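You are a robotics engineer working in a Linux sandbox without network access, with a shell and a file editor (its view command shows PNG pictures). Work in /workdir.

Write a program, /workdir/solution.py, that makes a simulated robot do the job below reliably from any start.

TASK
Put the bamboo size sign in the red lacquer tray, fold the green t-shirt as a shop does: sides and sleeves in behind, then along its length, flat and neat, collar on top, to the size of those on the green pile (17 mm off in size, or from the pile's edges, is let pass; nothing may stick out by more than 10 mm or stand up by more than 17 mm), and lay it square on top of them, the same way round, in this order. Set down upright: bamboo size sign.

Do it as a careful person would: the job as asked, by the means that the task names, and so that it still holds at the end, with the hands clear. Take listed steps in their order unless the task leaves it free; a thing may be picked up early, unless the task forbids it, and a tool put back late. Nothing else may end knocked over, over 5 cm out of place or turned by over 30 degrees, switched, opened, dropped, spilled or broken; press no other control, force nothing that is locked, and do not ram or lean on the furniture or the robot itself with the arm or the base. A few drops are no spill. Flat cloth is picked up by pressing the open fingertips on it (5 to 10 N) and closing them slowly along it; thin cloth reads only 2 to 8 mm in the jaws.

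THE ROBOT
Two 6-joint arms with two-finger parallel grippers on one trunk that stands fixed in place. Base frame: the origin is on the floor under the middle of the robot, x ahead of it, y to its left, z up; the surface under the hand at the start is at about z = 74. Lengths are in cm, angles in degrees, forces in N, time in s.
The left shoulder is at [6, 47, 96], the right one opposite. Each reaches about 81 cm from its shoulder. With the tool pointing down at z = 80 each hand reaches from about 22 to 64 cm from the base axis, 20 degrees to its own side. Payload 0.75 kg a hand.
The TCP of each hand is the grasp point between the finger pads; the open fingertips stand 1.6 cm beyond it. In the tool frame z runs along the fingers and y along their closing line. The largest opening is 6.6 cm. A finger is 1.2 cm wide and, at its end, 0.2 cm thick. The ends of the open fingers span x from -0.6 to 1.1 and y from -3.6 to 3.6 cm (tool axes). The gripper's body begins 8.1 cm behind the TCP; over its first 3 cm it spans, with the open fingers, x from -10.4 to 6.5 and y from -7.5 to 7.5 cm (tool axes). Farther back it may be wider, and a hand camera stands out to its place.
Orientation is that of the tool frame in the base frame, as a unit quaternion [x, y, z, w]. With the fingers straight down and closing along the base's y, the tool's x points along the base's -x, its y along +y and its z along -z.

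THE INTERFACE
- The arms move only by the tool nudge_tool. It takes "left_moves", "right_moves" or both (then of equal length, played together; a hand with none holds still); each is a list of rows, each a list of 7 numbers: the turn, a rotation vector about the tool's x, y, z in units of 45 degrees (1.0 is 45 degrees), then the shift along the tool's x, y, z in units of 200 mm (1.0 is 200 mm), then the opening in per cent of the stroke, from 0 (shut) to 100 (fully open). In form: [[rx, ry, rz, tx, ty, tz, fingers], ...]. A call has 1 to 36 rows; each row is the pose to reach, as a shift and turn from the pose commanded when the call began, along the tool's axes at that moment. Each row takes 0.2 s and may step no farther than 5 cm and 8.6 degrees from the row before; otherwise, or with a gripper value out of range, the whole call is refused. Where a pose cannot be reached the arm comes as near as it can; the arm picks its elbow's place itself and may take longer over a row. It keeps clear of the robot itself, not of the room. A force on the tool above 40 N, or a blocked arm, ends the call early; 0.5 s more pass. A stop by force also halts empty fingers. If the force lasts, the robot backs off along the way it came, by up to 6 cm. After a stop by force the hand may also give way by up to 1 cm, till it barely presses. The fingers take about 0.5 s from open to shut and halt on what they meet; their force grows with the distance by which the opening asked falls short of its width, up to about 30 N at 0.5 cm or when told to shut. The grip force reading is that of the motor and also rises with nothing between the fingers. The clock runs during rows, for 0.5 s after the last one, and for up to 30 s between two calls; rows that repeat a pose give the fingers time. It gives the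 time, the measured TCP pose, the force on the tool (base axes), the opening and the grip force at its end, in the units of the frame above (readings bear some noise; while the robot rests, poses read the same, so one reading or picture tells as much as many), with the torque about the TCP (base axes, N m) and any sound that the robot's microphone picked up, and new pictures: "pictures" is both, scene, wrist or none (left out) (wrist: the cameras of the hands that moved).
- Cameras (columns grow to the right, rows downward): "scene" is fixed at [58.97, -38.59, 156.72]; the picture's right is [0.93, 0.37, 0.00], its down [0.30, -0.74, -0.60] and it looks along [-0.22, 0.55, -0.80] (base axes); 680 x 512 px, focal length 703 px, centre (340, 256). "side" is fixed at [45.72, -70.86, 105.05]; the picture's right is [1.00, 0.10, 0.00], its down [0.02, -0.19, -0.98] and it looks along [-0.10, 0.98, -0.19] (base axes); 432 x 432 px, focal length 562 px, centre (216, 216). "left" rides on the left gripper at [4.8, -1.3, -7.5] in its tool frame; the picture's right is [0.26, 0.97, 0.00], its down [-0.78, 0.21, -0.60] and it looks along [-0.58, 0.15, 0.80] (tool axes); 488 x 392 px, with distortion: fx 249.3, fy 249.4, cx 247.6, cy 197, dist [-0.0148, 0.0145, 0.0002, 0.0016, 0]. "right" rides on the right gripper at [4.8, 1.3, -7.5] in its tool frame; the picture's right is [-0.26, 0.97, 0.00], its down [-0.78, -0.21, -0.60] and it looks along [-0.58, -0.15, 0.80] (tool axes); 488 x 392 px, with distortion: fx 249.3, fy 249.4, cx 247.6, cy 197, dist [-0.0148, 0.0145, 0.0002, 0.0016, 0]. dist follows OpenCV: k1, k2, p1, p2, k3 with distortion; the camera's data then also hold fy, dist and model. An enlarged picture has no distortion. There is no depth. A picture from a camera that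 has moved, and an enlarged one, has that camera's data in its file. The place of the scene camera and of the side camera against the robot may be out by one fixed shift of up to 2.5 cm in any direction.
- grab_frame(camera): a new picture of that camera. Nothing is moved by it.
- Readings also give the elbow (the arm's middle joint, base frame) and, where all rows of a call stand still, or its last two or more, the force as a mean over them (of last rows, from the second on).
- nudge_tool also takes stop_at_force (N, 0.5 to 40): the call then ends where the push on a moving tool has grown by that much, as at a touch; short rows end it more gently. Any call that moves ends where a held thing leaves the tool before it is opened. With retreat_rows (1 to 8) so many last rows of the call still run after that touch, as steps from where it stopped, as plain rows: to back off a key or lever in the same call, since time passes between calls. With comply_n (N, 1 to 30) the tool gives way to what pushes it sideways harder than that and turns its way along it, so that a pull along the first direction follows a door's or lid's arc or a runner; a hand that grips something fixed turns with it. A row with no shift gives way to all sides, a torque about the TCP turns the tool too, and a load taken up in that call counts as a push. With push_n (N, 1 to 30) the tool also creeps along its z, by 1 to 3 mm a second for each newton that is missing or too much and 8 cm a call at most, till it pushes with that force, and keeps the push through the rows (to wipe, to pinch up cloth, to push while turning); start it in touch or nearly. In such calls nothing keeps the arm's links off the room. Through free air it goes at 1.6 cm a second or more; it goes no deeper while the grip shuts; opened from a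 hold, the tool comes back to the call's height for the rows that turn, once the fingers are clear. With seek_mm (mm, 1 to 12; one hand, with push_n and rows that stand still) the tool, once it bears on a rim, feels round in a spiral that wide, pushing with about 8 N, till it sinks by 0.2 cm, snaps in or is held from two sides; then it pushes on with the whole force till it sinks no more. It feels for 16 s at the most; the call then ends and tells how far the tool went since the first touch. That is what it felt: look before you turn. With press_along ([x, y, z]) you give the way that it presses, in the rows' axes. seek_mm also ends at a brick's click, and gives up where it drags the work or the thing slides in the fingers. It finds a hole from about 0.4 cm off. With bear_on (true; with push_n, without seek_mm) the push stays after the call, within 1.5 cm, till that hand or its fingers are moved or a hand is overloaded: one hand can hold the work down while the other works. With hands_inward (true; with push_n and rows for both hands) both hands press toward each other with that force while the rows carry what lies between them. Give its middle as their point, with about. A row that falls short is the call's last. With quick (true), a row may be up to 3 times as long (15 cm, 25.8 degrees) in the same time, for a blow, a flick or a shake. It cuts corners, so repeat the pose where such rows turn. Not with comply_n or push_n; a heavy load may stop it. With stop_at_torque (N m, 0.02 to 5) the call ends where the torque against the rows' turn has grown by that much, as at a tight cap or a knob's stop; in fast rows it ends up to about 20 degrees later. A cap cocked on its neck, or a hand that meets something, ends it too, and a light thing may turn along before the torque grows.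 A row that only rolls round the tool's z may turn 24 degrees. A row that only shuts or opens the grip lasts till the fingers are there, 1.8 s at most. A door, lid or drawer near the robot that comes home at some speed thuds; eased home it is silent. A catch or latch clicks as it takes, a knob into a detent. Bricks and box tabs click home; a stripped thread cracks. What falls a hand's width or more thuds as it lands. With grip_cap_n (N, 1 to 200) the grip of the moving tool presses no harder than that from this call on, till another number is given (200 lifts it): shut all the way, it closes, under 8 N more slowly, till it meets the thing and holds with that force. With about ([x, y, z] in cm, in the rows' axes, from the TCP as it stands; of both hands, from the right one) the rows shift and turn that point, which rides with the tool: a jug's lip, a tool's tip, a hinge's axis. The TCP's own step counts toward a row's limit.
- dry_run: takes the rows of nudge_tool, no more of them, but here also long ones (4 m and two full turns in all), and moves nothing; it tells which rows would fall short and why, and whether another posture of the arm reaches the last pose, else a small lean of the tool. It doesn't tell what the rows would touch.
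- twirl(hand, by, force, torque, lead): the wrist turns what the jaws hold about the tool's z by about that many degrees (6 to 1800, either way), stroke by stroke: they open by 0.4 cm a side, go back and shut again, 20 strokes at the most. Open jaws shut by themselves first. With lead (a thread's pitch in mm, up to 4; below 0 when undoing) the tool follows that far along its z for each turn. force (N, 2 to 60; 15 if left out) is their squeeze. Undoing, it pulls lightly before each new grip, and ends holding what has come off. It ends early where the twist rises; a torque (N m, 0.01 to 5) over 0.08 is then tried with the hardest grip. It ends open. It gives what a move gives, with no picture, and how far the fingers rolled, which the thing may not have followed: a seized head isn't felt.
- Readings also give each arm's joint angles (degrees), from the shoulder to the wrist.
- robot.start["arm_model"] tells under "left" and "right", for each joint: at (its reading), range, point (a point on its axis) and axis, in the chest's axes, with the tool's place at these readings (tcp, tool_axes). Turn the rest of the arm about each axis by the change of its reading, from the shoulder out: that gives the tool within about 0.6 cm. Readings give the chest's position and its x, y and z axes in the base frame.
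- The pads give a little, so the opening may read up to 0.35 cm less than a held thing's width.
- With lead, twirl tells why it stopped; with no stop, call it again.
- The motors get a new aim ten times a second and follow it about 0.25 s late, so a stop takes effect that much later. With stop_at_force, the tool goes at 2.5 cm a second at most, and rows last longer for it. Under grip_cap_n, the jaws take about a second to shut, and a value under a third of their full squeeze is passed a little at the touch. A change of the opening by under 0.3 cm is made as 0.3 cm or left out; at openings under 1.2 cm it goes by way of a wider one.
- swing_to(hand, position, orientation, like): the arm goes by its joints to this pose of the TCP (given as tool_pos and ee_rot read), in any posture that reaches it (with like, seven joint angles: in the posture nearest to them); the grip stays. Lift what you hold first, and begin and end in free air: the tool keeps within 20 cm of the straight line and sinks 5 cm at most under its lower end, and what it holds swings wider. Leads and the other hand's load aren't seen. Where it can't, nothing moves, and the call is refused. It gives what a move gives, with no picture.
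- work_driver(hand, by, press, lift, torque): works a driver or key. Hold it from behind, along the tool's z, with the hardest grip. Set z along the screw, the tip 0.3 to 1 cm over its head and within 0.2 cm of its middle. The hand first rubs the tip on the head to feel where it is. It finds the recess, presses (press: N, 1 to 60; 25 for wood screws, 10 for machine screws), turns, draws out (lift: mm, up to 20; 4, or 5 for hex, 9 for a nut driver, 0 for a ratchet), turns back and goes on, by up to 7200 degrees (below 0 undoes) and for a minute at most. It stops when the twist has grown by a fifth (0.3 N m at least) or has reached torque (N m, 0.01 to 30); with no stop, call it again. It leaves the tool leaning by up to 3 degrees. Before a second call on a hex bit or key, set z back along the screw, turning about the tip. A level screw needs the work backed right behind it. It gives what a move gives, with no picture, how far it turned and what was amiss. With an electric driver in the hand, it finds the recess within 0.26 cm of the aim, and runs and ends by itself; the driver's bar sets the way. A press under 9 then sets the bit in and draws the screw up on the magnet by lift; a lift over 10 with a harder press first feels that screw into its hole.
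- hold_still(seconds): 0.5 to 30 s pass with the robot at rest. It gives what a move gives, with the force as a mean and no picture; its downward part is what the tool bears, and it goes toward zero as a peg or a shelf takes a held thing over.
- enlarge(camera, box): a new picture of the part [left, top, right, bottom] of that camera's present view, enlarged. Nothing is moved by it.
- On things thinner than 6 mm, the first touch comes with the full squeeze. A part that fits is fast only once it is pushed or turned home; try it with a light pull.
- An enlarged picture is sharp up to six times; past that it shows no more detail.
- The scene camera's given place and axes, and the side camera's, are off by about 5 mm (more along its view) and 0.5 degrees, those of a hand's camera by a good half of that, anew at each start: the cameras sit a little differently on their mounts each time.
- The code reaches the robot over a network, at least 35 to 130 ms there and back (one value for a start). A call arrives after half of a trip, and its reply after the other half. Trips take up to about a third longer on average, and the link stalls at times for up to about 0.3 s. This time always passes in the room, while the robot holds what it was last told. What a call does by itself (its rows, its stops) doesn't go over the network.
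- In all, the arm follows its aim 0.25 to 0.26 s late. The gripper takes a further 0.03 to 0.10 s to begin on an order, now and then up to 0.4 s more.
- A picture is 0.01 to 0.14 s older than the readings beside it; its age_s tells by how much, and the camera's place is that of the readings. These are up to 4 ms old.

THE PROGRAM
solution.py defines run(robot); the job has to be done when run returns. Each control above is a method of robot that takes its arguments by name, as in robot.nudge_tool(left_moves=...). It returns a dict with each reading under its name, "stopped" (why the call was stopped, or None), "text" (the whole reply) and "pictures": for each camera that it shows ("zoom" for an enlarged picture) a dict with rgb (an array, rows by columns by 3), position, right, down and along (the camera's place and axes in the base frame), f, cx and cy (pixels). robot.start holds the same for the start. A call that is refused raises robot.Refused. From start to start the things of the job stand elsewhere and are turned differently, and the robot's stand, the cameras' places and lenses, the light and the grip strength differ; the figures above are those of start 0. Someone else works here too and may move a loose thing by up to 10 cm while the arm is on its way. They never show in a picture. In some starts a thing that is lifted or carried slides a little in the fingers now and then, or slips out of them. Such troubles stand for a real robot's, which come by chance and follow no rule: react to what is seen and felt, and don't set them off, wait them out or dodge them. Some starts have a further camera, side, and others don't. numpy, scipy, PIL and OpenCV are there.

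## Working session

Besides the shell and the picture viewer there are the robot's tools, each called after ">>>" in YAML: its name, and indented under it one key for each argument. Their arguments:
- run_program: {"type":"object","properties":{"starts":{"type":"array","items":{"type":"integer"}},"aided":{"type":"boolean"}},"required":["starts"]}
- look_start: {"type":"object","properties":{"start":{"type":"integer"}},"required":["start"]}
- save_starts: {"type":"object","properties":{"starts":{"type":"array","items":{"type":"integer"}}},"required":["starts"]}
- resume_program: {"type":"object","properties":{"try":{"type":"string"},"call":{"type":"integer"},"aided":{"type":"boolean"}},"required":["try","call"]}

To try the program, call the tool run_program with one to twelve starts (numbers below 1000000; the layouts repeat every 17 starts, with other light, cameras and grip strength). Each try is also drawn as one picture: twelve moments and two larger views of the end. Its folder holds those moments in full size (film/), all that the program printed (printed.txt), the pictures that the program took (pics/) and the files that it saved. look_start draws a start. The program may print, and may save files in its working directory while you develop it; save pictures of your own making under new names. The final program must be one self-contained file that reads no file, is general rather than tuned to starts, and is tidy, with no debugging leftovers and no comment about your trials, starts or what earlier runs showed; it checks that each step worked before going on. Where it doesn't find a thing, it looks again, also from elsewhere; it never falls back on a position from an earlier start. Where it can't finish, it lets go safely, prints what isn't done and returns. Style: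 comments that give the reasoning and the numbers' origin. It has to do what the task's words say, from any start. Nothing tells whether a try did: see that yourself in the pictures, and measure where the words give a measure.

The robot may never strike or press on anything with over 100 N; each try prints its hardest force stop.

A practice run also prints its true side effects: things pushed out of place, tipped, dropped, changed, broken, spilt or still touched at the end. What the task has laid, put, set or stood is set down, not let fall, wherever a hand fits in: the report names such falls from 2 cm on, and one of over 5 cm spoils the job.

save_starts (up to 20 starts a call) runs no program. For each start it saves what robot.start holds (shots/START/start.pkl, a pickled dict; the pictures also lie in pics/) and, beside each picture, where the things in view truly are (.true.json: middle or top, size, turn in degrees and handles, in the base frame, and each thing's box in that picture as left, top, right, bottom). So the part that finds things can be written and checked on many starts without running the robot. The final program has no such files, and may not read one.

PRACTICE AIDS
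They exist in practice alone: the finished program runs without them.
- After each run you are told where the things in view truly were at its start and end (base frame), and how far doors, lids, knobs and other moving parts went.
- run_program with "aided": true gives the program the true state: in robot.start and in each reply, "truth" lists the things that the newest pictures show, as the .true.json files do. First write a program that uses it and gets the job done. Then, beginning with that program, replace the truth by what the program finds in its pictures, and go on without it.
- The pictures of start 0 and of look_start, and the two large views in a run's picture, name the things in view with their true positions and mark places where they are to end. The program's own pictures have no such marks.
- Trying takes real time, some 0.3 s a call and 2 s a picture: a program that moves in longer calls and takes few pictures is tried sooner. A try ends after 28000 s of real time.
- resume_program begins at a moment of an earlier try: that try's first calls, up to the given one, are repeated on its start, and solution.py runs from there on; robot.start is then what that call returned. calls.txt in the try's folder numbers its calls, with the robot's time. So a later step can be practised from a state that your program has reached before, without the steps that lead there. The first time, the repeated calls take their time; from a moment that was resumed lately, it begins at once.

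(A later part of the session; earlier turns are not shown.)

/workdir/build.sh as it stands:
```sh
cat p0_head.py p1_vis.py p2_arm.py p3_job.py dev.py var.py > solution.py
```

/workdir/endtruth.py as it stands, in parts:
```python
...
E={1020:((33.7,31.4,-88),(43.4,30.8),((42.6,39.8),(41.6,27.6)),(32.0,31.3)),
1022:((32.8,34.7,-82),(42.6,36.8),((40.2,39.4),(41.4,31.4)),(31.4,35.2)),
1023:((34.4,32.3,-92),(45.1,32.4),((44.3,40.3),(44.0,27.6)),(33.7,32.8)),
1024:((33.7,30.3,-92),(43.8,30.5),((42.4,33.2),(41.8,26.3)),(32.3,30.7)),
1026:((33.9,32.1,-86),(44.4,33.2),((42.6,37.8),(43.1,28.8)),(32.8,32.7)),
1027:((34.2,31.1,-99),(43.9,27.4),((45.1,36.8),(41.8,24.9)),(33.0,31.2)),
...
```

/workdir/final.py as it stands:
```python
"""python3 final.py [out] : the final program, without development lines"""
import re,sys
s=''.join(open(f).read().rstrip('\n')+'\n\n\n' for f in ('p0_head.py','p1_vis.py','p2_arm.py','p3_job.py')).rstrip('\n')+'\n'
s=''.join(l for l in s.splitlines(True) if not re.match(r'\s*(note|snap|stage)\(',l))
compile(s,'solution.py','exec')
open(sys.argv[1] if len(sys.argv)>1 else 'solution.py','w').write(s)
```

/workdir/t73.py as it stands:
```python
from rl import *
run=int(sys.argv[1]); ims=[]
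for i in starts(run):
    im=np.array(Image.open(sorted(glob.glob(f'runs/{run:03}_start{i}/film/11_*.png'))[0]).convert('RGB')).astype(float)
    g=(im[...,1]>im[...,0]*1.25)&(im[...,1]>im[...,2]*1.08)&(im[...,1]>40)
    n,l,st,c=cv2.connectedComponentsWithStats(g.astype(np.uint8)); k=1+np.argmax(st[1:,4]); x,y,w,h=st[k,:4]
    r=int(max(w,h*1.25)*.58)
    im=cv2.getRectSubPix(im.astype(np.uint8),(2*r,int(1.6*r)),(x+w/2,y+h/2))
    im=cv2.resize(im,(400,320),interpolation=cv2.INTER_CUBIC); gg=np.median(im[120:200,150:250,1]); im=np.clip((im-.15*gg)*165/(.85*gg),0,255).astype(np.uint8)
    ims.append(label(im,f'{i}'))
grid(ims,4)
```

View /workdir/v/b1.jpg

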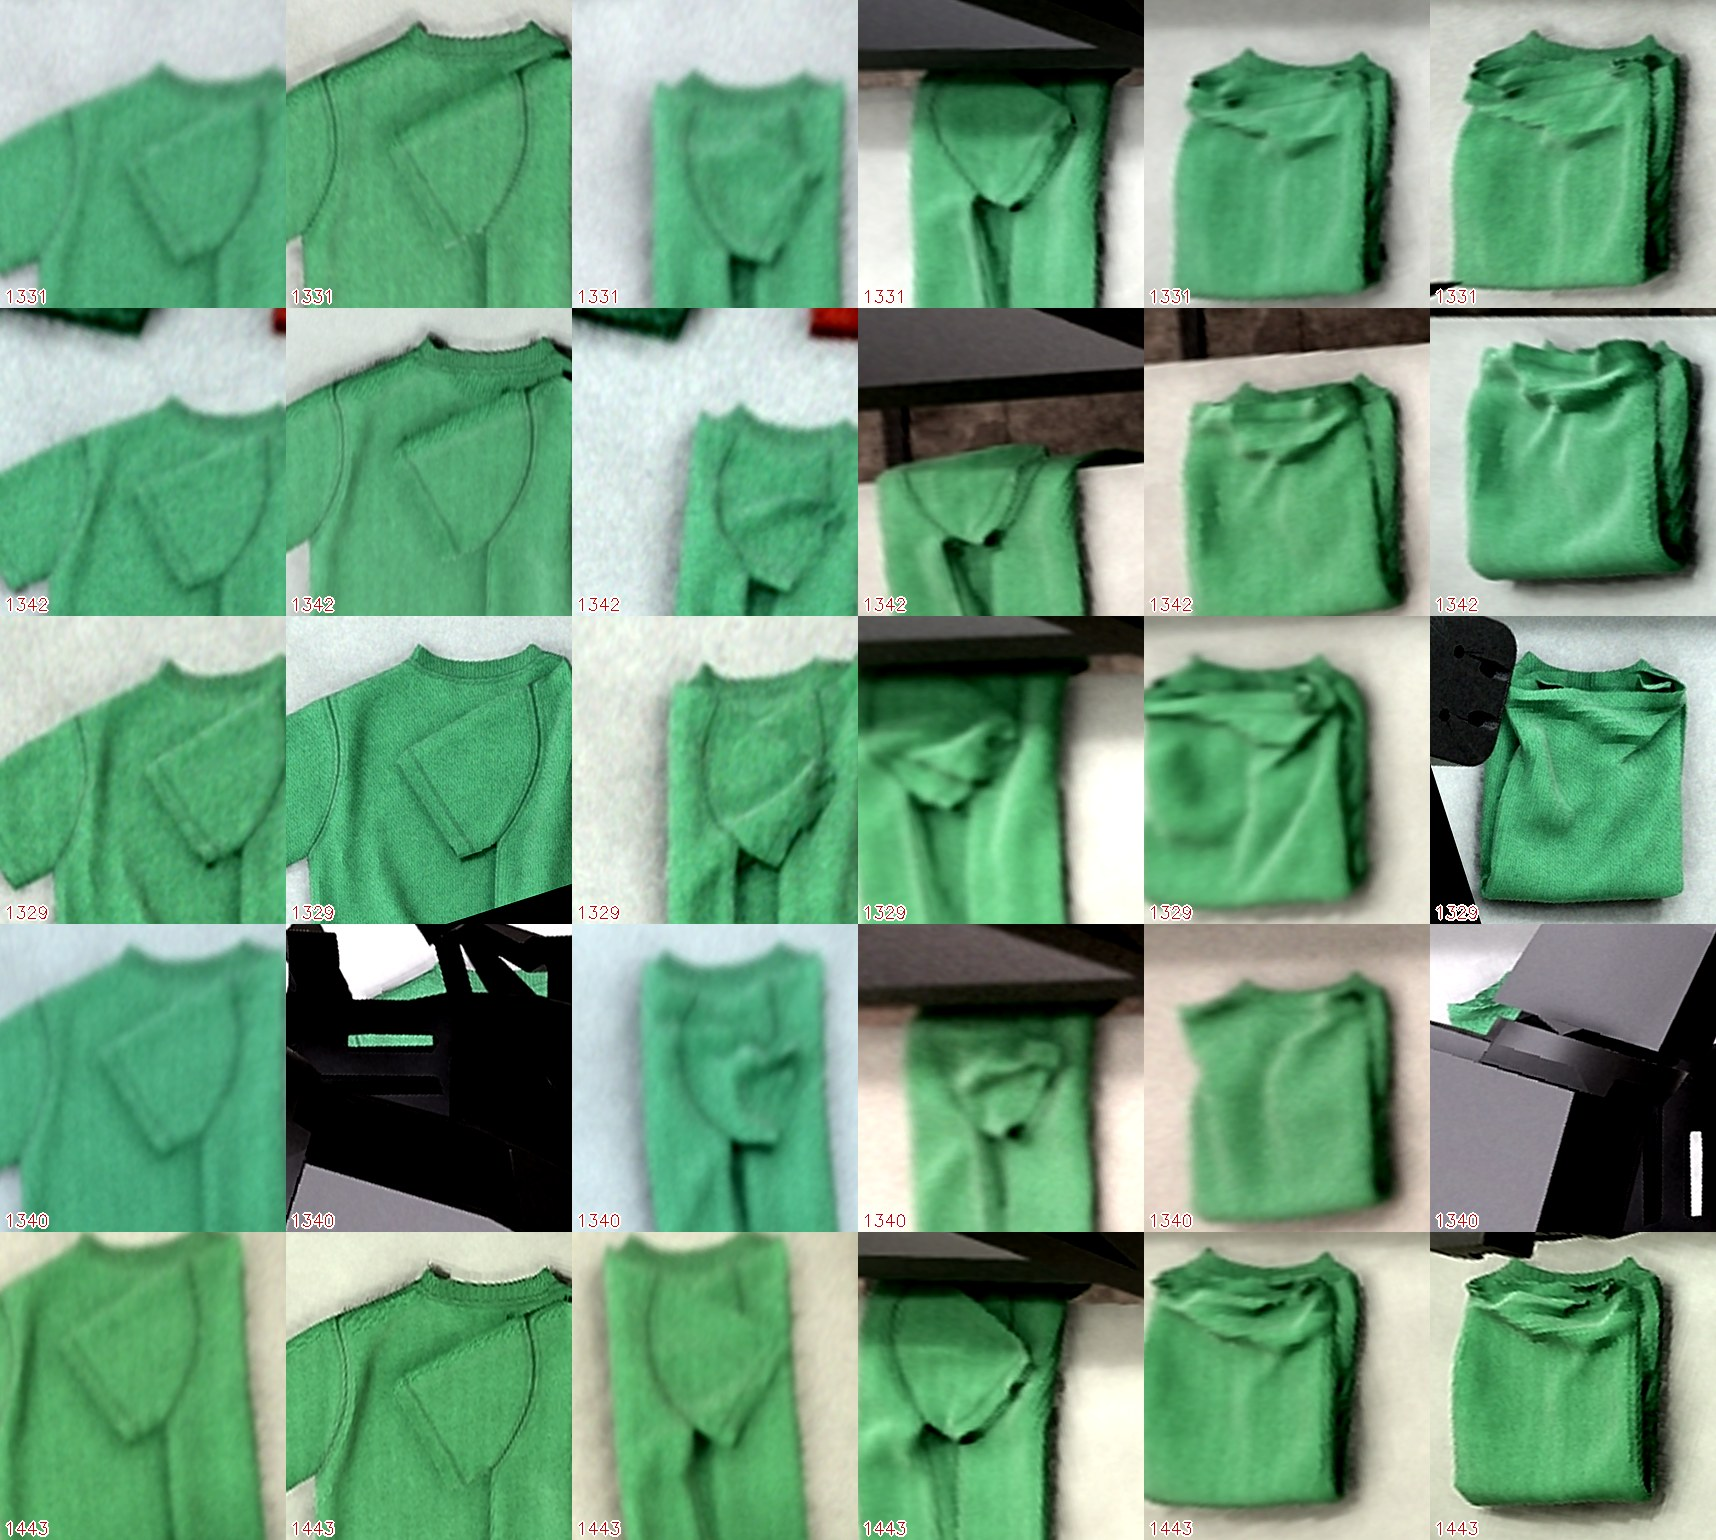

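View /workdir/v/a.jpg

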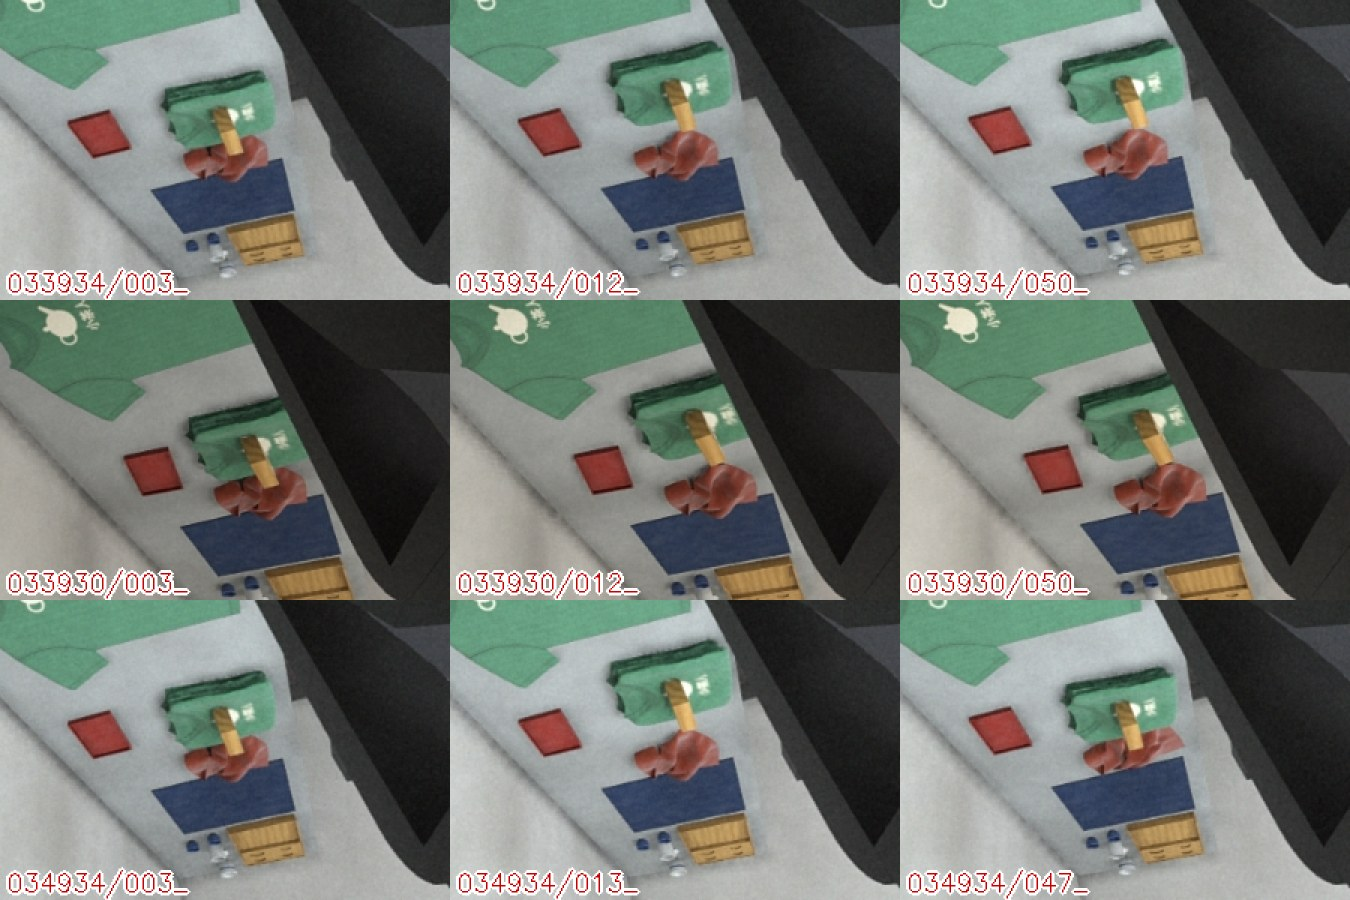

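```bash
cd /workdir; sh build.sh; timeout 500 python3 mock.py q 0 8 10 2>&1 | tail -30 | cut -c1-260; python3 final.py; cp solution.py old/final_036.py; diff solution.py old/final_032.py; sed -n 1,45p solution.py; awk 'length>125' solution.py; python3 -m pyflakes solution.py 2>&1 | head; grep -n -i "open(\|pickle\|truth\|start [0-9]\|earlier\|trial" solution.py
```

```text
0 sim time 185 {'move_sign l wall': 1.3, 'turn_strip l platform': 1.7, 'fold_in_half l table': 0.9, 'fold_in_half r table': 1.5, 'lay_on_pile hands': 1.3, 'lay_on_pile l pile': 1.0, 'lay_on_pile r table': 1.7}
8 sim time 186 {'turn_shirt l platform': 1.1, 'turn_shirt r platform': 1.3, 'turn_strip l platform': 1.7, 'fold_in_half l table': 0.9, 'fold_in_half r table': 1.5, 'fetch_pile l platform': 1.7, 'lay_on_pile hands': 1.3, 'lay_on_pile l jump': 1.4, 'lay_on_pile 
10 sim time 185 {'fold_in_half l table': 0.9, 'fold_in_half l pile': 0.5, 'fold_in_half r table': 1.5, 'lay_on_pile hands': 1.3, 'lay_on_pile l pile': 0.6, 'lay_on_pile r table': 1.7}
1156c1156
<     def push_pile(self, goal, others, within, bias, height, rise):
---
>     def push_pile(self, goal, within, bias, others):
1158c1158
<         shirt at `height`. Its side isn't straight, so the hand is turned by `bias` to keep it from turning."""
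---
>         shirt. Its side isn't straight, so the hand is turned by `bias` to keep it from turning."""
1164c1164
<         # The push goes through the middle of the two shirts, and begins farther out if the lower one juts.
---
>         # The push goes through the middle of the two shirts, and clear of the table.
1166d1165
<         middle -= max((middle - self.pile[1].point()) @ heading(toward), 0) * heading(toward)
1169c1168
<         touch = at(middle + lever, TABLE + height)
---
>         touch = at(middle + lever, TABLE + 1.35)
1177c1176
<         end = touch + at(step, rise) + about(UP, step[2]) @ lever - lever
---
>         end = touch + at(step, 0.2) + about(UP, step[2]) @ lever - lever
1194,1196c1193
<         goal = vec(self.home[0] - nearer, max(self.shirt.pose[1] + 22.7, 21), 0)
<         # Going this way the hand stays higher, and it mustn't get in between the two shirts.
<         self.push_pile(goal, [packet], within=1.8, bias=0, height=1.1, rise=0.7)
---
>         self.push_pile(vec(self.home[0] - nearer, max(self.shirt.pose[1] + 22.7, 21), 0), 1.8, 0, [packet])
1202c1199
<             self.push_pile(self.home, [], within=2.8, bias=-4, height=1.35, rise=0.2)
---
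>             self.push_pile(self.home, 2.8, -4, [])
"""Put the size sign in the tray, fold the t-shirt and lay it on the pile.

After the sign, the shirt is slid a quarter turn, so that each hand has one end of it.
Lifted along the first fold line and laid down the other way, it lies on its face with
one side folded in. The second side is folded over, the strip is slid another quarter
turn, and its hem half is folded onto the sleeves. Both hands then lift the packet by
that crease and lay it on the pile, which turns it face up again. The right hand can't
reach the pile where it stands, so the pile is slid nearer for this, and back afterwards.

Lengths are in cm and angles in degrees, in the base frame. A hand's pose is that of
the point between its fingertips. Sizes of things were measured on the things.
"""
import contextlib

import cv2
import numpy as np
from scipy.spatial import cKDTree
from scipy.spatial.transform import Rotation

HANDS = ("left", "right")
SIDES = {"left": 1, "right": -1}
CAMERAS = (*HANDS, "scene")
TABLE = 74.0
UP = np.array([0.0, 0.0, 1.0])


class Failed(Exception):
    """A step can't be finished; the text says why."""


class Missed(Failed):
    """A step went wrong in a way that allows another try."""


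def expect(condition, otherwise, kind=Failed):
    if not condition:
        raise kind(otherwise)


# ---------------------------------------------------------------- geometry

def vec(*values):
    return np.array(values, float)


python3.13: No module named pyflakes
```

```bash
cd /workdir && cmp solution.py old/final_036.py && echo same && wc -l solution.py && cat endtruth.py | tail -20 && cat endf.py
```

```text
same
1311 solution.py
1335:((33.4,29.9,-94),(43.2,28.4),((42.4,32.9),(42.0,25.3)),(32.0,30.5)),
1337:((33.0,30.1,-93),(43.5,30.5),((41.5,32.2),(41.3,27.1)),(31.7,30.5)),
1338:((38.0,30.4,-90),(47.6,29.5),((46.7,31.2),(46.6,26.7)),(36.3,30.5)),
1339:((33.6,29.9,-89),(42.9,29.2),((41.4,31.1),(39.9,25.3)),(31.3,29.4)),
1341:((33.7,30.6,-86),(43.2,30.2),((42.7,35.2),(41.5,26.3)),(32.0,30.2))
})
E.update({
1328:((31.4,32.0,-83),(42.4,32.3),((39.3,38.7),(40.4,28.8)),(30.6,31.7)),
1329:((34.5,32.6,-92),(44.0,32.6),((43.1,35.4),(43.3,29.3)),(32.9,32.8)),
1331:((33.6,32.4,-88),(42.4,33.8),((41.9,35.1),(39.9,30.3)),(31.3,32.9)),
1334:((30.1,32.5,-89),(41.2,32.5),((37.2,36.2),(38.0,26.3)),(29.2,32.3)),
1336:((36.9,29.2,-84),(46.3,28.6),((45.4,31.9),(44.6,26.5)),(35.1,28.8)),
1340:((33.1,29.4,-91),(42.7,30.2),((41.9,30.8),(41.4,25.4)),(31.4,30.0)),
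1342:((38.7,31.4,-95),(48.5,30.8),((48.5,32.2),(46.1,27.6)),(37.3,31.4)),
1428:((34.1,31.5,-88),(42.9,32.9),((42.2,33.5),(41.9,28.5)),(31.7,31.8)),
1432:((33.9,30.9,-92),(44.8,30.4),((41.9,33.6),(41.7,24.6)),(32.8,30.9)),
1434:((34.0,32.0,-86),(44.1,33.4),((40.7,34.9),(40.4,29.0)),(32.0,32.4)),
1441:((33.5,30.6,-91),(42.8,29.3),((41.8,30.7),(38.9,25.8)),(31.1,30.3)),
1443:((33.9,30.4,-87),(44.0,31.2),((42.8,32.6),(42.0,28.4)),(32.5,30.4)),
})
"""python3 endf.py RUN cols cams [starts] : ends of final-file runs, rectified in the true pile frame"""
from rl import *
from endtruth import E
import json
run=int(sys.argv[1]); ims=[]; s=float(os.environ.get('S',14)); Z=float(os.environ.get('Z',79.5))
def pic(f):
    c=json.load(open(f[:-3]+'json')); c={k:np.array(v) if isinstance(v,list) else v for k,v in c.items()}; c['rgb']=np.array(Image.open(f).convert('RGB')); return c
def views(i):
    d=f'runs/{run:03}_start{i}/pics'; F={c:sorted(glob.glob(f'{d}/*_{c}.png')) for c in CAMERAS}
    piv={'left':vec(31,39,116),'right':vec(40,-37,114)}; V={}; G={}
    for c in CAMERAS:
        p=pic(F[c][1]); G[c]=table_colour(p); V[c]=View(p,G[c],piv.get(c,p['position']),(.6,2.5) if c in HANDS else (1.3,.5))
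    adjust(list(V.values()),[],true_shapes(truth(i%17)))
    return {c:View(pic(F[c][-1]),G[c],V[c].pivot,(.03,.05),V[c].error) for c in CAMERAS}
for i in list(map(int,sys.argv[4:])) or starts(run):
    pl=Shape('green',np.zeros((1,2)),0,[0],vec(*E[i][0])+(0,0,90)); V=views(i)
    a,b=pl.local(cloth_outline([V['left']],[],79.2,79.7).points).T; k=(abs(a)<16)&(abs(b)<14); a,b=a[k],b[k]
    print(i,'neck',pl.local(vec(*E[i][1])).round(1),'hem',*pl.local(np.array(E[i][2])).round(1),'mid',pl.local(vec(*E[i][3])).round(1),'outline along',np.percentile(a,(1,99.5)).round(1),'across',np.percentile(b,(1,99)).round(1))
    for c in sys.argv[3].split(','):
        v=V[c]; o,ax=v.camera(); cam={**v.picture,'position':o,'right':ax[:,0],'down':ax[:,1],'along':ax[:,2]}
        A,B=np.meshgrid(np.arange(15,-15,-1/s),np.arange(13,-13,-1/s),indexing='ij'); y=pl.yaw
        uv=(project(cam,at(pl.pose,Z)+A[...,None]*heading(y)+B[...,None]*heading(y+90))-.5).astype(np.float32)
        im=cv2.remap(cam['rgb'],uv[...,0],uv[...,1],cv2.INTER_CUBIC); g=np.median(im[100:-100,100:-100,1]); im=np.clip((im-.3*g)*170/(.7*g),0,255).astype(np.uint8)
        for m,col in ((0,(255,0,0)),(1.7,(255,255,0)),(-1.7,(255,255,0))):
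            cv2.rectangle(im,(int((13-9.45-m)*s),int((15-11.45-m)*s)),(int((13+9.45+m)*s),int((15+11.45+m)*s)),col,1)
        ims.append(label(im,f'{i} {c}'))
grid(ims,int(sys.argv[2]))
```

>>> run_program:
  starts: [1429,1430,1431,1433,1435,1436,1437,1438,1439,1440,1444,1534]

```text
start 1429: the program ran to its end; ended at 195 s after 144 calls; force stops 0; side effects: none; picture: runs/036_start1429/film.png
truly, at the start (base frame, cm): bamboo size sign middle [32.7, 29.7, 80.9], turned -89.0 degrees; red lacquer tray top [58.6, 30.2, 74.5], turned -65.0 degrees; green t-shirt middle [46.5, -10.8, 74.2], its own corners (two of the hem, then the upper outer ends) [[23.5, 6.0, 74.2], [23.2, -27.2, 74.2], [57.8, -36.1, 74.3], [58.2, 14.3, 74.3]], the middle of its top edge [66.8, -11.0, 74.2], 100% lying open; folded green t-shirt middle [33.0, 30.0, 77.1], turned -93.0 degrees; folded green t-shirt middle [34.0, 28.9, 75.0], turned -96.0 degrees; lacquer tray middle [58.6, 30.2, 74.6], turned -65.0 degrees; tea towel middle [37.4, 53.1, 75.4], its own corners [[40.0, 51.5, 74.1], [45.5, 47.7, 74.1], [32.6, 45.9, 74.1], [26.9, 62.8, 74.7]], 37% lying open
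truly, at the end (base frame, cm): bamboo size sign middle [58.9, 29.9, 77.2], turned -65.0 degrees; red lacquer tray top [58.6, 30.2, 74.5], turned -65.0 degrees; green t-shirt middle [31.3, 29.6, 79.4], its own corners (two of the hem, then the upper outer ends) [[42.4, 33.9, 78.6], [39.3, 26.0, 79.3], [34.3, 34.5, 79.2], [37.2, 24.9, 80.0]], the middle of its top edge [43.1, 28.3, 78.3], 27% lying open; folded green t-shirt middle [33.0, 29.3, 77.1], turned -93.0 degrees; folded green t-shirt middle [34.1, 28.9, 75.0], turned -93.0 degrees

start 1430: the program ran to its end; ended at 206 s after 153 calls; force stops 0; side effects: none; picture: runs/036_start1430/film.png
truly, at the start (base frame, cm): bamboo size sign middle [33.1, 32.9, 80.9], turned -81.0 degrees; red lacquer tray top [63.3, 33.7, 74.5], turned -67.0 degrees; green t-shirt middle [47.5, -6.2, 74.2], its own corners (two of the hem, then the upper outer ends) [[24.6, 10.7, 74.2], [24.2, -22.6, 74.2], [58.7, -31.6, 74.3], [59.2, 18.9, 74.2]], the middle of its top edge [67.8, -6.5, 74.2], 100% lying open; folded green t-shirt middle [33.4, 33.3, 77.1], turned -85.0 degrees; folded green t-shirt middle [34.8, 32.9, 75.0], turned -87.0 degrees; lacquer tray middle [63.3, 33.7, 74.6], turned -67.0 degrees; tea towel middle [37.4, 58.1, 75.4], its own corners [[40.0, 56.5, 74.1], [45.5, 52.7, 74.1], [32.6, 50.9, 74.1], [26.9, 67.8, 74.7]], 37% lying open
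truly, at the end (base frame, cm): bamboo size sign middle [63.7, 33.9, 77.2], turned -65.0 degrees; red lacquer tray top [63.3, 33.7, 74.5], turned -67.0 degrees; green t-shirt middle [30.7, 34.7, 79.3], its own corners (two of the hem, then the upper outer ends) [[38.7, 38.9, 78.3], [39.5, 31.7, 78.7], [31.5, 40.9, 79.3], [39.5, 32.3, 79.5]], the middle of its top edge [42.8, 35.9, 78.3], 28% lying open; folded green t-shirt middle [32.6, 34.2, 77.1], turned -81.0 degrees; folded green t-shirt middle [34.1, 35.0, 75.0], turned -83.0 degrees

start 1431: the program ran to its end; ended at 207 s after 156 calls; force stops 0; side effects: none; picture: runs/036_start1431/film.png
truly, at the start (base frame, cm): bamboo size sign middle [33.2, 32.7, 80.9], turned -82.0 degrees; red lacquer tray top [57.6, 32.3, 74.5], turned -81.0 degrees; green t-shirt middle [47.0, -6.0, 74.2], its own corners (two of the hem, then the upper outer ends) [[25.9, 13.2, 74.2], [22.1, -19.9, 74.2], [55.6, -32.3, 74.3], [61.2, 17.8, 74.3]], the middle of its top edge [67.2, -8.2, 74.2], 100% lying open; folded green t-shirt middle [33.5, 33.0, 77.1], turned -86.0 degrees; folded green t-shirt middle [34.8, 32.5, 75.0], turned -89.0 degrees; lacquer tray middle [57.6, 32.3, 74.6], turned -81.0 degrees; tea towel middle [37.4, 58.1, 75.4], its own corners [[40.0, 56.5, 74.1], [45.5, 52.7, 74.1], [32.6, 50.9, 74.1], [26.9, 67.8, 74.7]], 37% lying open
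truly, at the end (base frame, cm): bamboo size sign middle [57.4, 32.8, 77.2], turned -87.0 degrees; red lacquer tray top [57.6, 32.3, 74.5], turned -81.0 degrees; green t-shirt middle [34.3, 32.5, 79.4], its own corners (two of the hem, then the upper outer ends) [[42.9, 35.5, 78.3], [42.2, 26.2, 78.7], [38.7, 35.3, 79.4], [39.4, 26.5, 79.9]], the middle of its top edge [46.4, 33.5, 78.0], 29% lying open; folded green t-shirt middle [34.5, 32.7, 77.1], turned -93.0 degrees; folded green t-shirt middle [35.7, 32.4, 75.0], turned -93.0 degrees
Not done: lay the t-shirt square on the pile; the t-shirt doesn't lie square on the pile.

start 1433: the program ran to its end; ended at 192 s after 143 calls; force stops 0; side effects: none; picture: runs/036_start1433/film.png
truly, at the start (base frame, cm): bamboo size sign middle [32.7, 32.5, 80.9], turned -82.0 degrees; red lacquer tray top [59.1, 37.2, 74.5], turned -91.0 degrees; green t-shirt middle [48.6, -7.7, 74.2], its own corners (two of the hem, then the upper outer ends) [[27.1, 11.1, 74.2], [24.0, -22.1, 74.2], [57.7, -33.8, 74.3], [62.4, 16.4, 74.3]], the middle of its top edge [68.8, -9.5, 74.2], 100% lying open; folded green t-shirt middle [33.0, 32.9, 77.1], turned -86.0 degrees; folded green t-shirt middle [34.4, 32.4, 75.0], turned -88.0 degrees; lacquer tray middle [59.1, 37.2, 74.6], turned -91.0 degrees; tea towel middle [37.4, 58.1, 75.4], its own corners [[40.0, 56.5, 74.1], [45.5, 52.7, 74.1], [32.6, 50.9, 74.1], [26.9, 67.8, 74.7]], 37% lying open
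truly, at the end (base frame, cm): bamboo size sign middle [59.7, 37.3, 77.2], turned -91.0 degrees; red lacquer tray top [59.1, 37.2, 74.5], turned -91.0 degrees; green t-shirt middle [32.1, 32.1, 79.5], its own corners (two of the hem, then the upper outer ends) [[42.0, 35.1, 79.2], [41.2, 29.3, 79.1], [35.4, 38.1, 79.3], [37.9, 25.8, 80.8]], the middle of its top edge [43.4, 33.3, 78.4], 25% lying open; folded green t-shirt middle [33.4, 32.3, 77.1], turned -88.0 degrees; folded green t-shirt middle [34.9, 32.7, 75.0], turned -88.0 degrees

start 1435: the program ran to its end; ended at 192 s after 144 calls; force stops 0; side effects: none; picture: runs/036_start1435/film.png
truly, at the start (base frame, cm): bamboo size sign middle [33.0, 31.4, 80.9], turned -90.0 degrees; red lacquer tray top [62.0, 36.7, 74.5], turned -90.0 degrees; green t-shirt middle [45.7, -7.1, 74.2], its own corners (two of the hem, then the upper outer ends) [[25.3, 12.9, 74.2], [20.3, -20.0, 74.2], [53.2, -33.8, 74.3], [60.9, 16.1, 74.3]], the middle of its top edge [65.8, -10.2, 74.2], 100% lying open; folded green t-shirt middle [33.3, 31.7, 77.1], turned -94.0 degrees; folded green t-shirt middle [34.3, 30.4, 75.0], turned -97.0 degrees; lacquer tray middle [62.0, 36.7, 74.6], turned -90.0 degrees; tea towel middle [37.4, 58.1, 75.4], its own corners [[40.0, 56.5, 74.1], [45.5, 52.7, 74.1], [32.6, 50.9, 74.1], [26.9, 67.8, 74.7]], 37% lying open
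truly, at the end (base frame, cm): bamboo size sign middle [62.5, 36.5, 77.2], turned -82.0 degrees; red lacquer tray top [62.0, 36.7, 74.5], turned -90.0 degrees; green t-shirt middle [32.9, 31.2, 79.3], its own corners (two of the hem, then the upper outer ends) [[44.8, 33.8, 78.9], [41.8, 24.8, 78.7], [36.4, 35.8, 79.1], [38.0, 25.8, 79.7]], the middle of its top edge [44.1, 29.0, 78.5], 27% lying open; folded green t-shirt middle [34.0, 30.8, 77.1], turned -99.0 degrees; folded green t-shirt middle [35.0, 29.7, 75.0], turned -101.0 degrees

start 1436: the program ran to its end; ended at 198 s after 143 calls; force stops 0; side effects: none; picture: runs/036_start1436/film.png
truly, at the start (base frame, cm): bamboo size sign middle [28.7, 32.2, 80.9], turned -86.0 degrees; red lacquer tray top [55.6, 29.4, 74.5], turned -85.0 degrees; green t-shirt middle [41.5, -6.7, 74.2], its own corners (two of the hem, then the upper outer ends) [[18.7, 10.4, 74.2], [18.0, -22.9, 74.2], [52.5, -32.2, 74.3], [53.5, 18.3, 74.3]], the middle of its top edge [61.8, -7.1, 74.2], 100% lying open; folded green t-shirt middle [29.1, 32.6, 77.1], turned -90.0 degrees; folded green t-shirt middle [30.1, 31.7, 75.0], turned -92.0 degrees; lacquer tray middle [55.6, 29.4, 74.6], turned -85.0 degrees; tea towel middle [32.4, 58.1, 75.4], its own corners [[35.0, 56.5, 74.1], [40.5, 52.7, 74.1], [27.6, 50.9, 74.1], [21.9, 67.8, 74.7]], 37% lying open
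truly, at the end (base frame, cm): bamboo size sign middle [55.6, 29.7, 77.2], turned -83.0 degrees; red lacquer tray top [55.7, 29.4, 74.5], turned -85.0 degrees; green t-shirt middle [28.6, 31.4, 79.6], its own corners (two of the hem, then the upper outer ends) [[37.5, 33.0, 78.6], [37.0, 27.1, 78.7], [30.3, 37.8, 79.0], [34.7, 24.6, 80.2]], the middle of its top edge [40.5, 29.8, 78.3], 26% lying open; folded green t-shirt middle [29.8, 31.9, 77.1], turned -90.0 degrees; folded green t-shirt middle [31.0, 31.9, 75.0], turned -90.0 degrees

start 1437: the program ran to its end; ended at 203 s after 153 calls; force stops 0; side effects: none; picture: runs/036_start1437/film.png
truly, at the start (base frame, cm): bamboo size sign middle [32.8, 29.7, 80.9], turned -90.0 degrees; red lacquer tray top [60.4, 32.7, 74.5], turned -95.0 degrees; green t-shirt middle [47.2, -7.0, 74.2], its own corners (two of the hem, then the upper outer ends) [[25.8, 11.9, 74.2], [22.5, -21.3, 74.2], [56.2, -33.2, 74.3], [61.1, 17.0, 74.3]], the middle of its top edge [67.4, -8.9, 74.2], 100% lying open; folded green t-shirt middle [33.1, 30.0, 77.1], turned -93.0 degrees; folded green t-shirt middle [34.1, 28.8, 75.0], turned -96.0 degrees; tea towel middle [37.4, 58.1, 75.4], its own corners [[40.0, 56.5, 74.1], [45.5, 52.7, 74.1], [32.6, 50.9, 74.1], [26.9, 67.8, 74.7]], 37% lying open; lacquer tray middle [60.4, 32.7, 74.6], turned -95.0 degrees
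truly, at the end (base frame, cm): bamboo size sign middle [60.9, 32.5, 77.2], turned -94.0 degrees; red lacquer tray top [60.4, 32.7, 74.5], turned -95.0 degrees; green t-shirt middle [31.5, 29.6, 79.3], its own corners (two of the hem, then the upper outer ends) [[42.4, 31.3, 78.4], [40.3, 25.0, 78.8], [34.7, 34.7, 79.3], [37.8, 24.8, 79.8]], the middle of its top edge [42.9, 29.2, 78.3], 28% lying open; folded green t-shirt middle [33.4, 29.6, 77.1], turned -94.0 degrees; folded green t-shirt middle [34.5, 29.0, 75.0], turned -95.0 degrees

start 1438: the program ran to its end; ended at 202 s after 153 calls; force stops 0; side effects: none; picture: runs/036_start1438/film.png
truly, at the start (base frame, cm): bamboo size sign middle [37.9, 29.6, 80.9], turned -79.0 degrees; red lacquer tray top [62.3, 30.3, 74.5], turned -81.0 degrees; green t-shirt middle [51.0, -12.2, 74.2], its own corners (two of the hem, then the upper outer ends) [[30.7, 7.8, 74.2], [25.6, -25.1, 74.2], [58.4, -38.8, 74.2], [66.2, 11.0, 74.3]], the middle of its top edge [71.1, -15.3, 74.2], 100% lying open; folded green t-shirt middle [38.1, 29.9, 77.1], turned -83.0 degrees; folded green t-shirt middle [39.5, 29.7, 75.0], turned -86.0 degrees; lacquer tray middle [62.3, 30.3, 74.6], turned -81.0 degrees; tea towel middle [42.4, 53.1, 75.4], its own corners [[45.0, 51.5, 74.1], [50.5, 47.7, 74.1], [37.6, 45.9, 74.1], [31.9, 62.8, 74.7]], 37% lying open
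truly, at the end (base frame, cm): bamboo size sign middle [62.3, 29.8, 77.2], turned -83.0 degrees; red lacquer tray top [62.3, 30.3, 74.5], turned -81.0 degrees; green t-shirt middle [36.1, 28.9, 79.3], its own corners (two of the hem, then the upper outer ends) [[46.3, 32.7, 78.6], [45.8, 25.5, 78.7], [38.4, 34.6, 79.1], [42.0, 24.6, 79.7]], the middle of its top edge [47.6, 29.6, 78.3], 28% lying open; folded green t-shirt middle [37.7, 29.2, 77.1], turned -83.0 degrees; folded green t-shirt middle [39.4, 29.9, 75.0], turned -84.0 degrees

start 1439: the program ran to its end; ended at 189 s after 144 calls; force stops 0; side effects: none; picture: runs/036_start1439/film.png
truly, at the start (base frame, cm): bamboo size sign middle [32.4, 30.2, 80.9], turned -88.0 degrees; red lacquer tray top [60.3, 30.7, 74.5], turned -63.0 degrees; green t-shirt middle [47.9, -5.9, 74.2], its own corners (two of the hem, then the upper outer ends) [[25.9, 12.2, 74.2], [23.7, -21.1, 74.2], [57.7, -31.9, 74.3], [61.0, 18.5, 74.3]], the middle of its top edge [68.2, -7.2, 74.2], 100% lying open; folded green t-shirt middle [32.7, 30.5, 77.1], turned -92.0 degrees; folded green t-shirt middle [33.7, 29.5, 75.0], turned -94.0 degrees; lacquer tray middle [60.3, 30.7, 74.6], turned -63.0 degrees; tea towel middle [37.4, 58.1, 75.4], its own corners [[40.0, 56.5, 74.1], [45.5, 52.7, 74.1], [32.6, 50.9, 74.1], [26.9, 67.8, 74.7]], 37% lying open
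truly, at the end (base frame, cm): bamboo size sign middle [60.0, 30.9, 77.2], turned -62.0 degrees; red lacquer tray top [60.3, 30.7, 74.5], turned -63.0 degrees; green t-shirt middle [31.5, 29.6, 79.3], its own corners (two of the hem, then the upper outer ends) [[42.1, 34.1, 78.7], [41.0, 25.2, 78.6], [33.9, 36.3, 79.5], [37.6, 24.6, 80.0]], the middle of its top edge [43.0, 29.1, 78.3], 27% lying open; folded green t-shirt middle [32.9, 29.5, 77.1], turned -93.0 degrees; folded green t-shirt middle [34.0, 29.0, 75.0], turned -93.0 degrees

start 1440: the program ran to its end; ended at 186 s after 144 calls; force stops 0; side effects: none; picture: runs/036_start1440/film.png
truly, at the start (base frame, cm): bamboo size sign middle [38.3, 30.3, 80.9], turned -87.0 degrees; red lacquer tray top [60.5, 34.6, 74.5], turned -98.0 degrees; green t-shirt middle [49.4, -10.7, 74.2], its own corners (two of the hem, then the upper outer ends) [[27.4, 7.4, 74.2], [25.2, -25.8, 74.2], [59.2, -36.7, 74.3], [62.5, 13.7, 74.3]], the middle of its top edge [69.7, -12.1, 74.2], 100% lying open; folded green t-shirt middle [38.7, 30.6, 77.1], turned -91.0 degrees; folded green t-shirt middle [39.7, 29.7, 75.0], turned -93.0 degrees; lacquer tray middle [60.5, 34.6, 74.6], turned -98.0 degrees; tea towel middle [42.4, 53.1, 75.4], its own corners [[45.0, 51.5, 74.1], [50.5, 47.7, 74.1], [37.6, 45.9, 74.1], [31.9, 62.8, 74.7]], 37% lying open
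truly, at the end (base frame, cm): bamboo size sign middle [61.0, 34.0, 77.2], turned -96.0 degrees; red lacquer tray top [60.5, 34.6, 74.5], turned -98.0 degrees; green t-shirt middle [36.5, 29.9, 79.3], its own corners (two of the hem, then the upper outer ends) [[46.3, 32.5, 78.6], [45.8, 26.1, 78.7], [39.1, 35.6, 79.2], [42.1, 25.0, 79.7]], the middle of its top edge [48.2, 29.5, 78.3], 27% lying open; folded green t-shirt middle [38.1, 29.7, 77.1], turned -89.0 degrees; folded green t-shirt middle [39.3, 29.6, 75.0], turned -91.0 degrees

start 1444: the program ran to its end; ended at 189 s after 144 calls; force stops 0; side effects: none; picture: runs/036_start1444/film.png
truly, at the start (base frame, cm): bamboo size sign middle [38.4, 31.2, 80.9], turned -90.0 degrees; red lacquer tray top [65.3, 29.7, 74.5], turned -93.0 degrees; green t-shirt middle [50.4, -12.1, 74.2], its own corners (two of the hem, then the upper outer ends) [[29.4, 7.2, 74.2], [25.5, -25.9, 74.2], [58.8, -38.5, 74.3], [64.7, 11.6, 74.3]], the middle of its top edge [70.6, -14.4, 74.2], 100% lying open; folded green t-shirt middle [38.7, 31.5, 77.1], turned -94.0 degrees; folded green t-shirt middle [39.7, 30.2, 75.0], turned -96.0 degrees; tea towel middle [42.4, 53.1, 75.4], its own corners [[45.0, 51.5, 74.1], [50.5, 47.7, 74.1], [37.6, 45.9, 74.1], [31.9, 62.8, 74.7]], 37% lying open; lacquer tray middle [65.3, 29.7, 74.6], turned -93.0 degrees
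truly, at the end (base frame, cm): bamboo size sign middle [65.6, 29.1, 77.2], turned -77.0 degrees; red lacquer tray top [65.3, 29.7, 74.5], turned -93.0 degrees; green t-shirt middle [36.7, 31.2, 79.3], its own corners (two of the hem, then the upper outer ends) [[47.4, 32.6, 78.5], [45.3, 27.9, 79.0], [40.2, 36.0, 79.2], [41.1, 25.0, 80.0]], the middle of its top edge [48.3, 30.5, 78.3], 27% lying open; folded green t-shirt middle [38.5, 30.9, 77.1], turned -97.0 degrees; folded green t-shirt middle [39.8, 30.0, 75.0], turned -97.0 degrees

start 1534: the program ran to its end; ended at 227 s after 167 calls; force stops 0; side effects: none; picture: runs/036_start1534/film.png
truly, at the start (base frame, cm): bamboo size sign middle [33.1, 30.3, 80.9], turned -85.0 degrees; red lacquer tray top [62.0, 31.5, 74.5], turned -59.0 degrees; green t-shirt middle [47.4, -6.9, 74.2], its own corners (two of the hem, then the upper outer ends) [[26.2, 12.2, 74.2], [22.6, -20.9, 74.2], [56.1, -33.2, 74.3], [61.3, 16.9, 74.2]], the middle of its top edge [67.6, -9.1, 74.2], 100% lying open; folded green t-shirt middle [33.4, 30.6, 77.1], turned -89.0 degrees; folded green t-shirt middle [34.5, 29.9, 75.0], turned -91.0 degrees; tea towel middle [37.4, 58.1, 75.4], its own corners [[40.0, 56.5, 74.1], [45.5, 52.7, 74.1], [32.6, 50.9, 74.1], [26.9, 67.8, 74.7]], 37% lying open; lacquer tray middle [62.0, 31.5, 74.6], turned -59.0 degrees
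truly, at the end (base frame, cm): bamboo size sign middle [62.4, 31.4, 77.2], turned -59.0 degrees; red lacquer tray top [62.0, 31.5, 74.5], turned -59.0 degrees; green t-shirt middle [32.2, 30.1, 79.3], its own corners (two of the hem, then the upper outer ends) [[42.6, 33.9, 79.1], [40.9, 26.4, 79.2], [34.3, 35.4, 79.1], [38.5, 24.7, 79.7]], the middle of its top edge [43.6, 30.8, 78.3], 27% lying open; folded green t-shirt middle [33.8, 30.1, 77.1], turned -90.0 degrees; folded green t-shirt middle [35.0, 30.0, 75.0], turned -92.0 degrees
Trying again: the jaws haven't got it.
```

```bash
cd /workdir && cat >> endtruth.py <<'EOF'
E.update({
1429:((33.0,29.3,-93),(43.1,28.3),((42.4,33.9),(39.3,26.0)),(31.3,29.6)),
1430:((32.6,34.2,-81),(42.8,35.9),((38.7,38.9),(39.5,31.7)),(30.7,34.7)),
1431:((34.5,32.7,-93),(46.4,33.5),((42.9,35.5),(42.2,26.2)),(34.3,32.5)),
1433:((33.4,32.3,-88),(43.4,33.3),((42.0,35.1),(41.2,29.3)),(32.1,32.1)),
1435:((34.0,30.8,-99),(44.1,29.0),((44.8,33.8),(41.8,24.8)),(32.9,31.2)),
1436:((29.8,31.9,-90),(40.5,29.8),((37.5,33.0),(37.0,27.1)),(28.6,31.4)),
1437:((33.4,29.6,-94),(42.9,29.2),((42.4,31.3),(40.3,25.0)),(31.5,29.6)),
1438:((37.7,29.2,-83),(47.6,29.6),((46.3,32.7),(45.8,25.5)),(36.1,28.9)),
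1439:((32.9,29.5,-93),(43.0,29.1),((42.1,34.1),(41.0,25.2)),(31.5,29.6)),
1440:((38.1,29.7,-89),(48.2,29.5),((46.3,32.5),(45.8,26.1)),(36.5,29.9)),
1444:((38.5,30.9,-97),(48.3,30.5),((47.4,32.6),(45.3,27.9)),(36.7,31.2)),
1534:((33.8,30.1,-90),(43.6,30.8),((42.6,33.9),(40.9,26.4)),(32.2,30.1)),
})
EOF
S=14 python3 endf.py 36 4 left && cp v/a.jpg v/e36.jpg && python3 t73.py 36 && cp v/a.jpg v/h36.jpg; cat runs/036_start1431/printed.txt | head
```

```text
1429 neck [10.1 -0.5] hem [9.1 5.1] [ 6.5 -3. ] mid [-1.7  0.2] outline along [-11.8  11. ] across [-9.2 10. ]
1430 neck [10.3  0.1] hem [6.8 3.7] [ 6.4 -3.5] mid [-1.8  0.8] outline along [-12.4  11.6] across [-8.5 10.6]
1431 neck [11.8  1.4] hem [8.2 3.2] [ 8.  -6.1] mid [-0.2 -0.2] outline along [-11.5  12.4] across [-9.3 10.3]
1433 neck [10.   0.7] hem [8.7 2.5] [ 7.7 -3.3] mid [-1.3 -0.2] outline along [-11.7  11.1] across [-8.8  9.5]
1435 neck [10.3 -0.2] hem [10.2  4.7] [ 8.6 -4.7] mid [-1.1  0.2] outline along [-11.8  11.4] across [-9.2  9.7]
1436 neck [10.7 -2.1] hem [7.7 1.1] [ 7.2 -4.8] mid [-1.2 -0.5] outline along [-8.7 12.1] across [-9.5  9.4]
1437 neck [9.5 0.3] hem [8.9 2.3] [ 7.2 -4.1] mid [-1.9 -0.1] outline along [-11.8  10.3] across [-9.4 10.2]
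1438 neck [ 9.9 -0.8] hem [9.  2.4] [ 7.6 -4.7] mid [-1.6 -0.1] outline along [-12.2  11.1] across [-10.    9.6]
1439 neck [10.1  0.1] hem [8.9 5.1] [ 8.3 -3.9] mid [-1.4  0. ] outline along [-11.6  11. ] across [-9.6 10.1]
1440 neck [10.1 -0.4] hem [8.2 2.7] [ 7.6 -3.7] mid [-1.6  0.2] outline along [-12.2  10.8] across [-9.1  9.8]
1444 neck [9.8 0.8] hem [8.6 2.8] [ 7.1 -2.1] mid [-1.8  0.1] outline along [-12.1  10.6] across [-9.1 10.1]
1534 neck [9.8 0.7] hem [8.8 3.8] [ 7.1 -3.7] mid [-1.6  0. ] outline along [-11.8  10.9] across [-9.2 10.2]
Not done: lay the t-shirt square on the pile; the t-shirt doesn't lie square on the pile.
```

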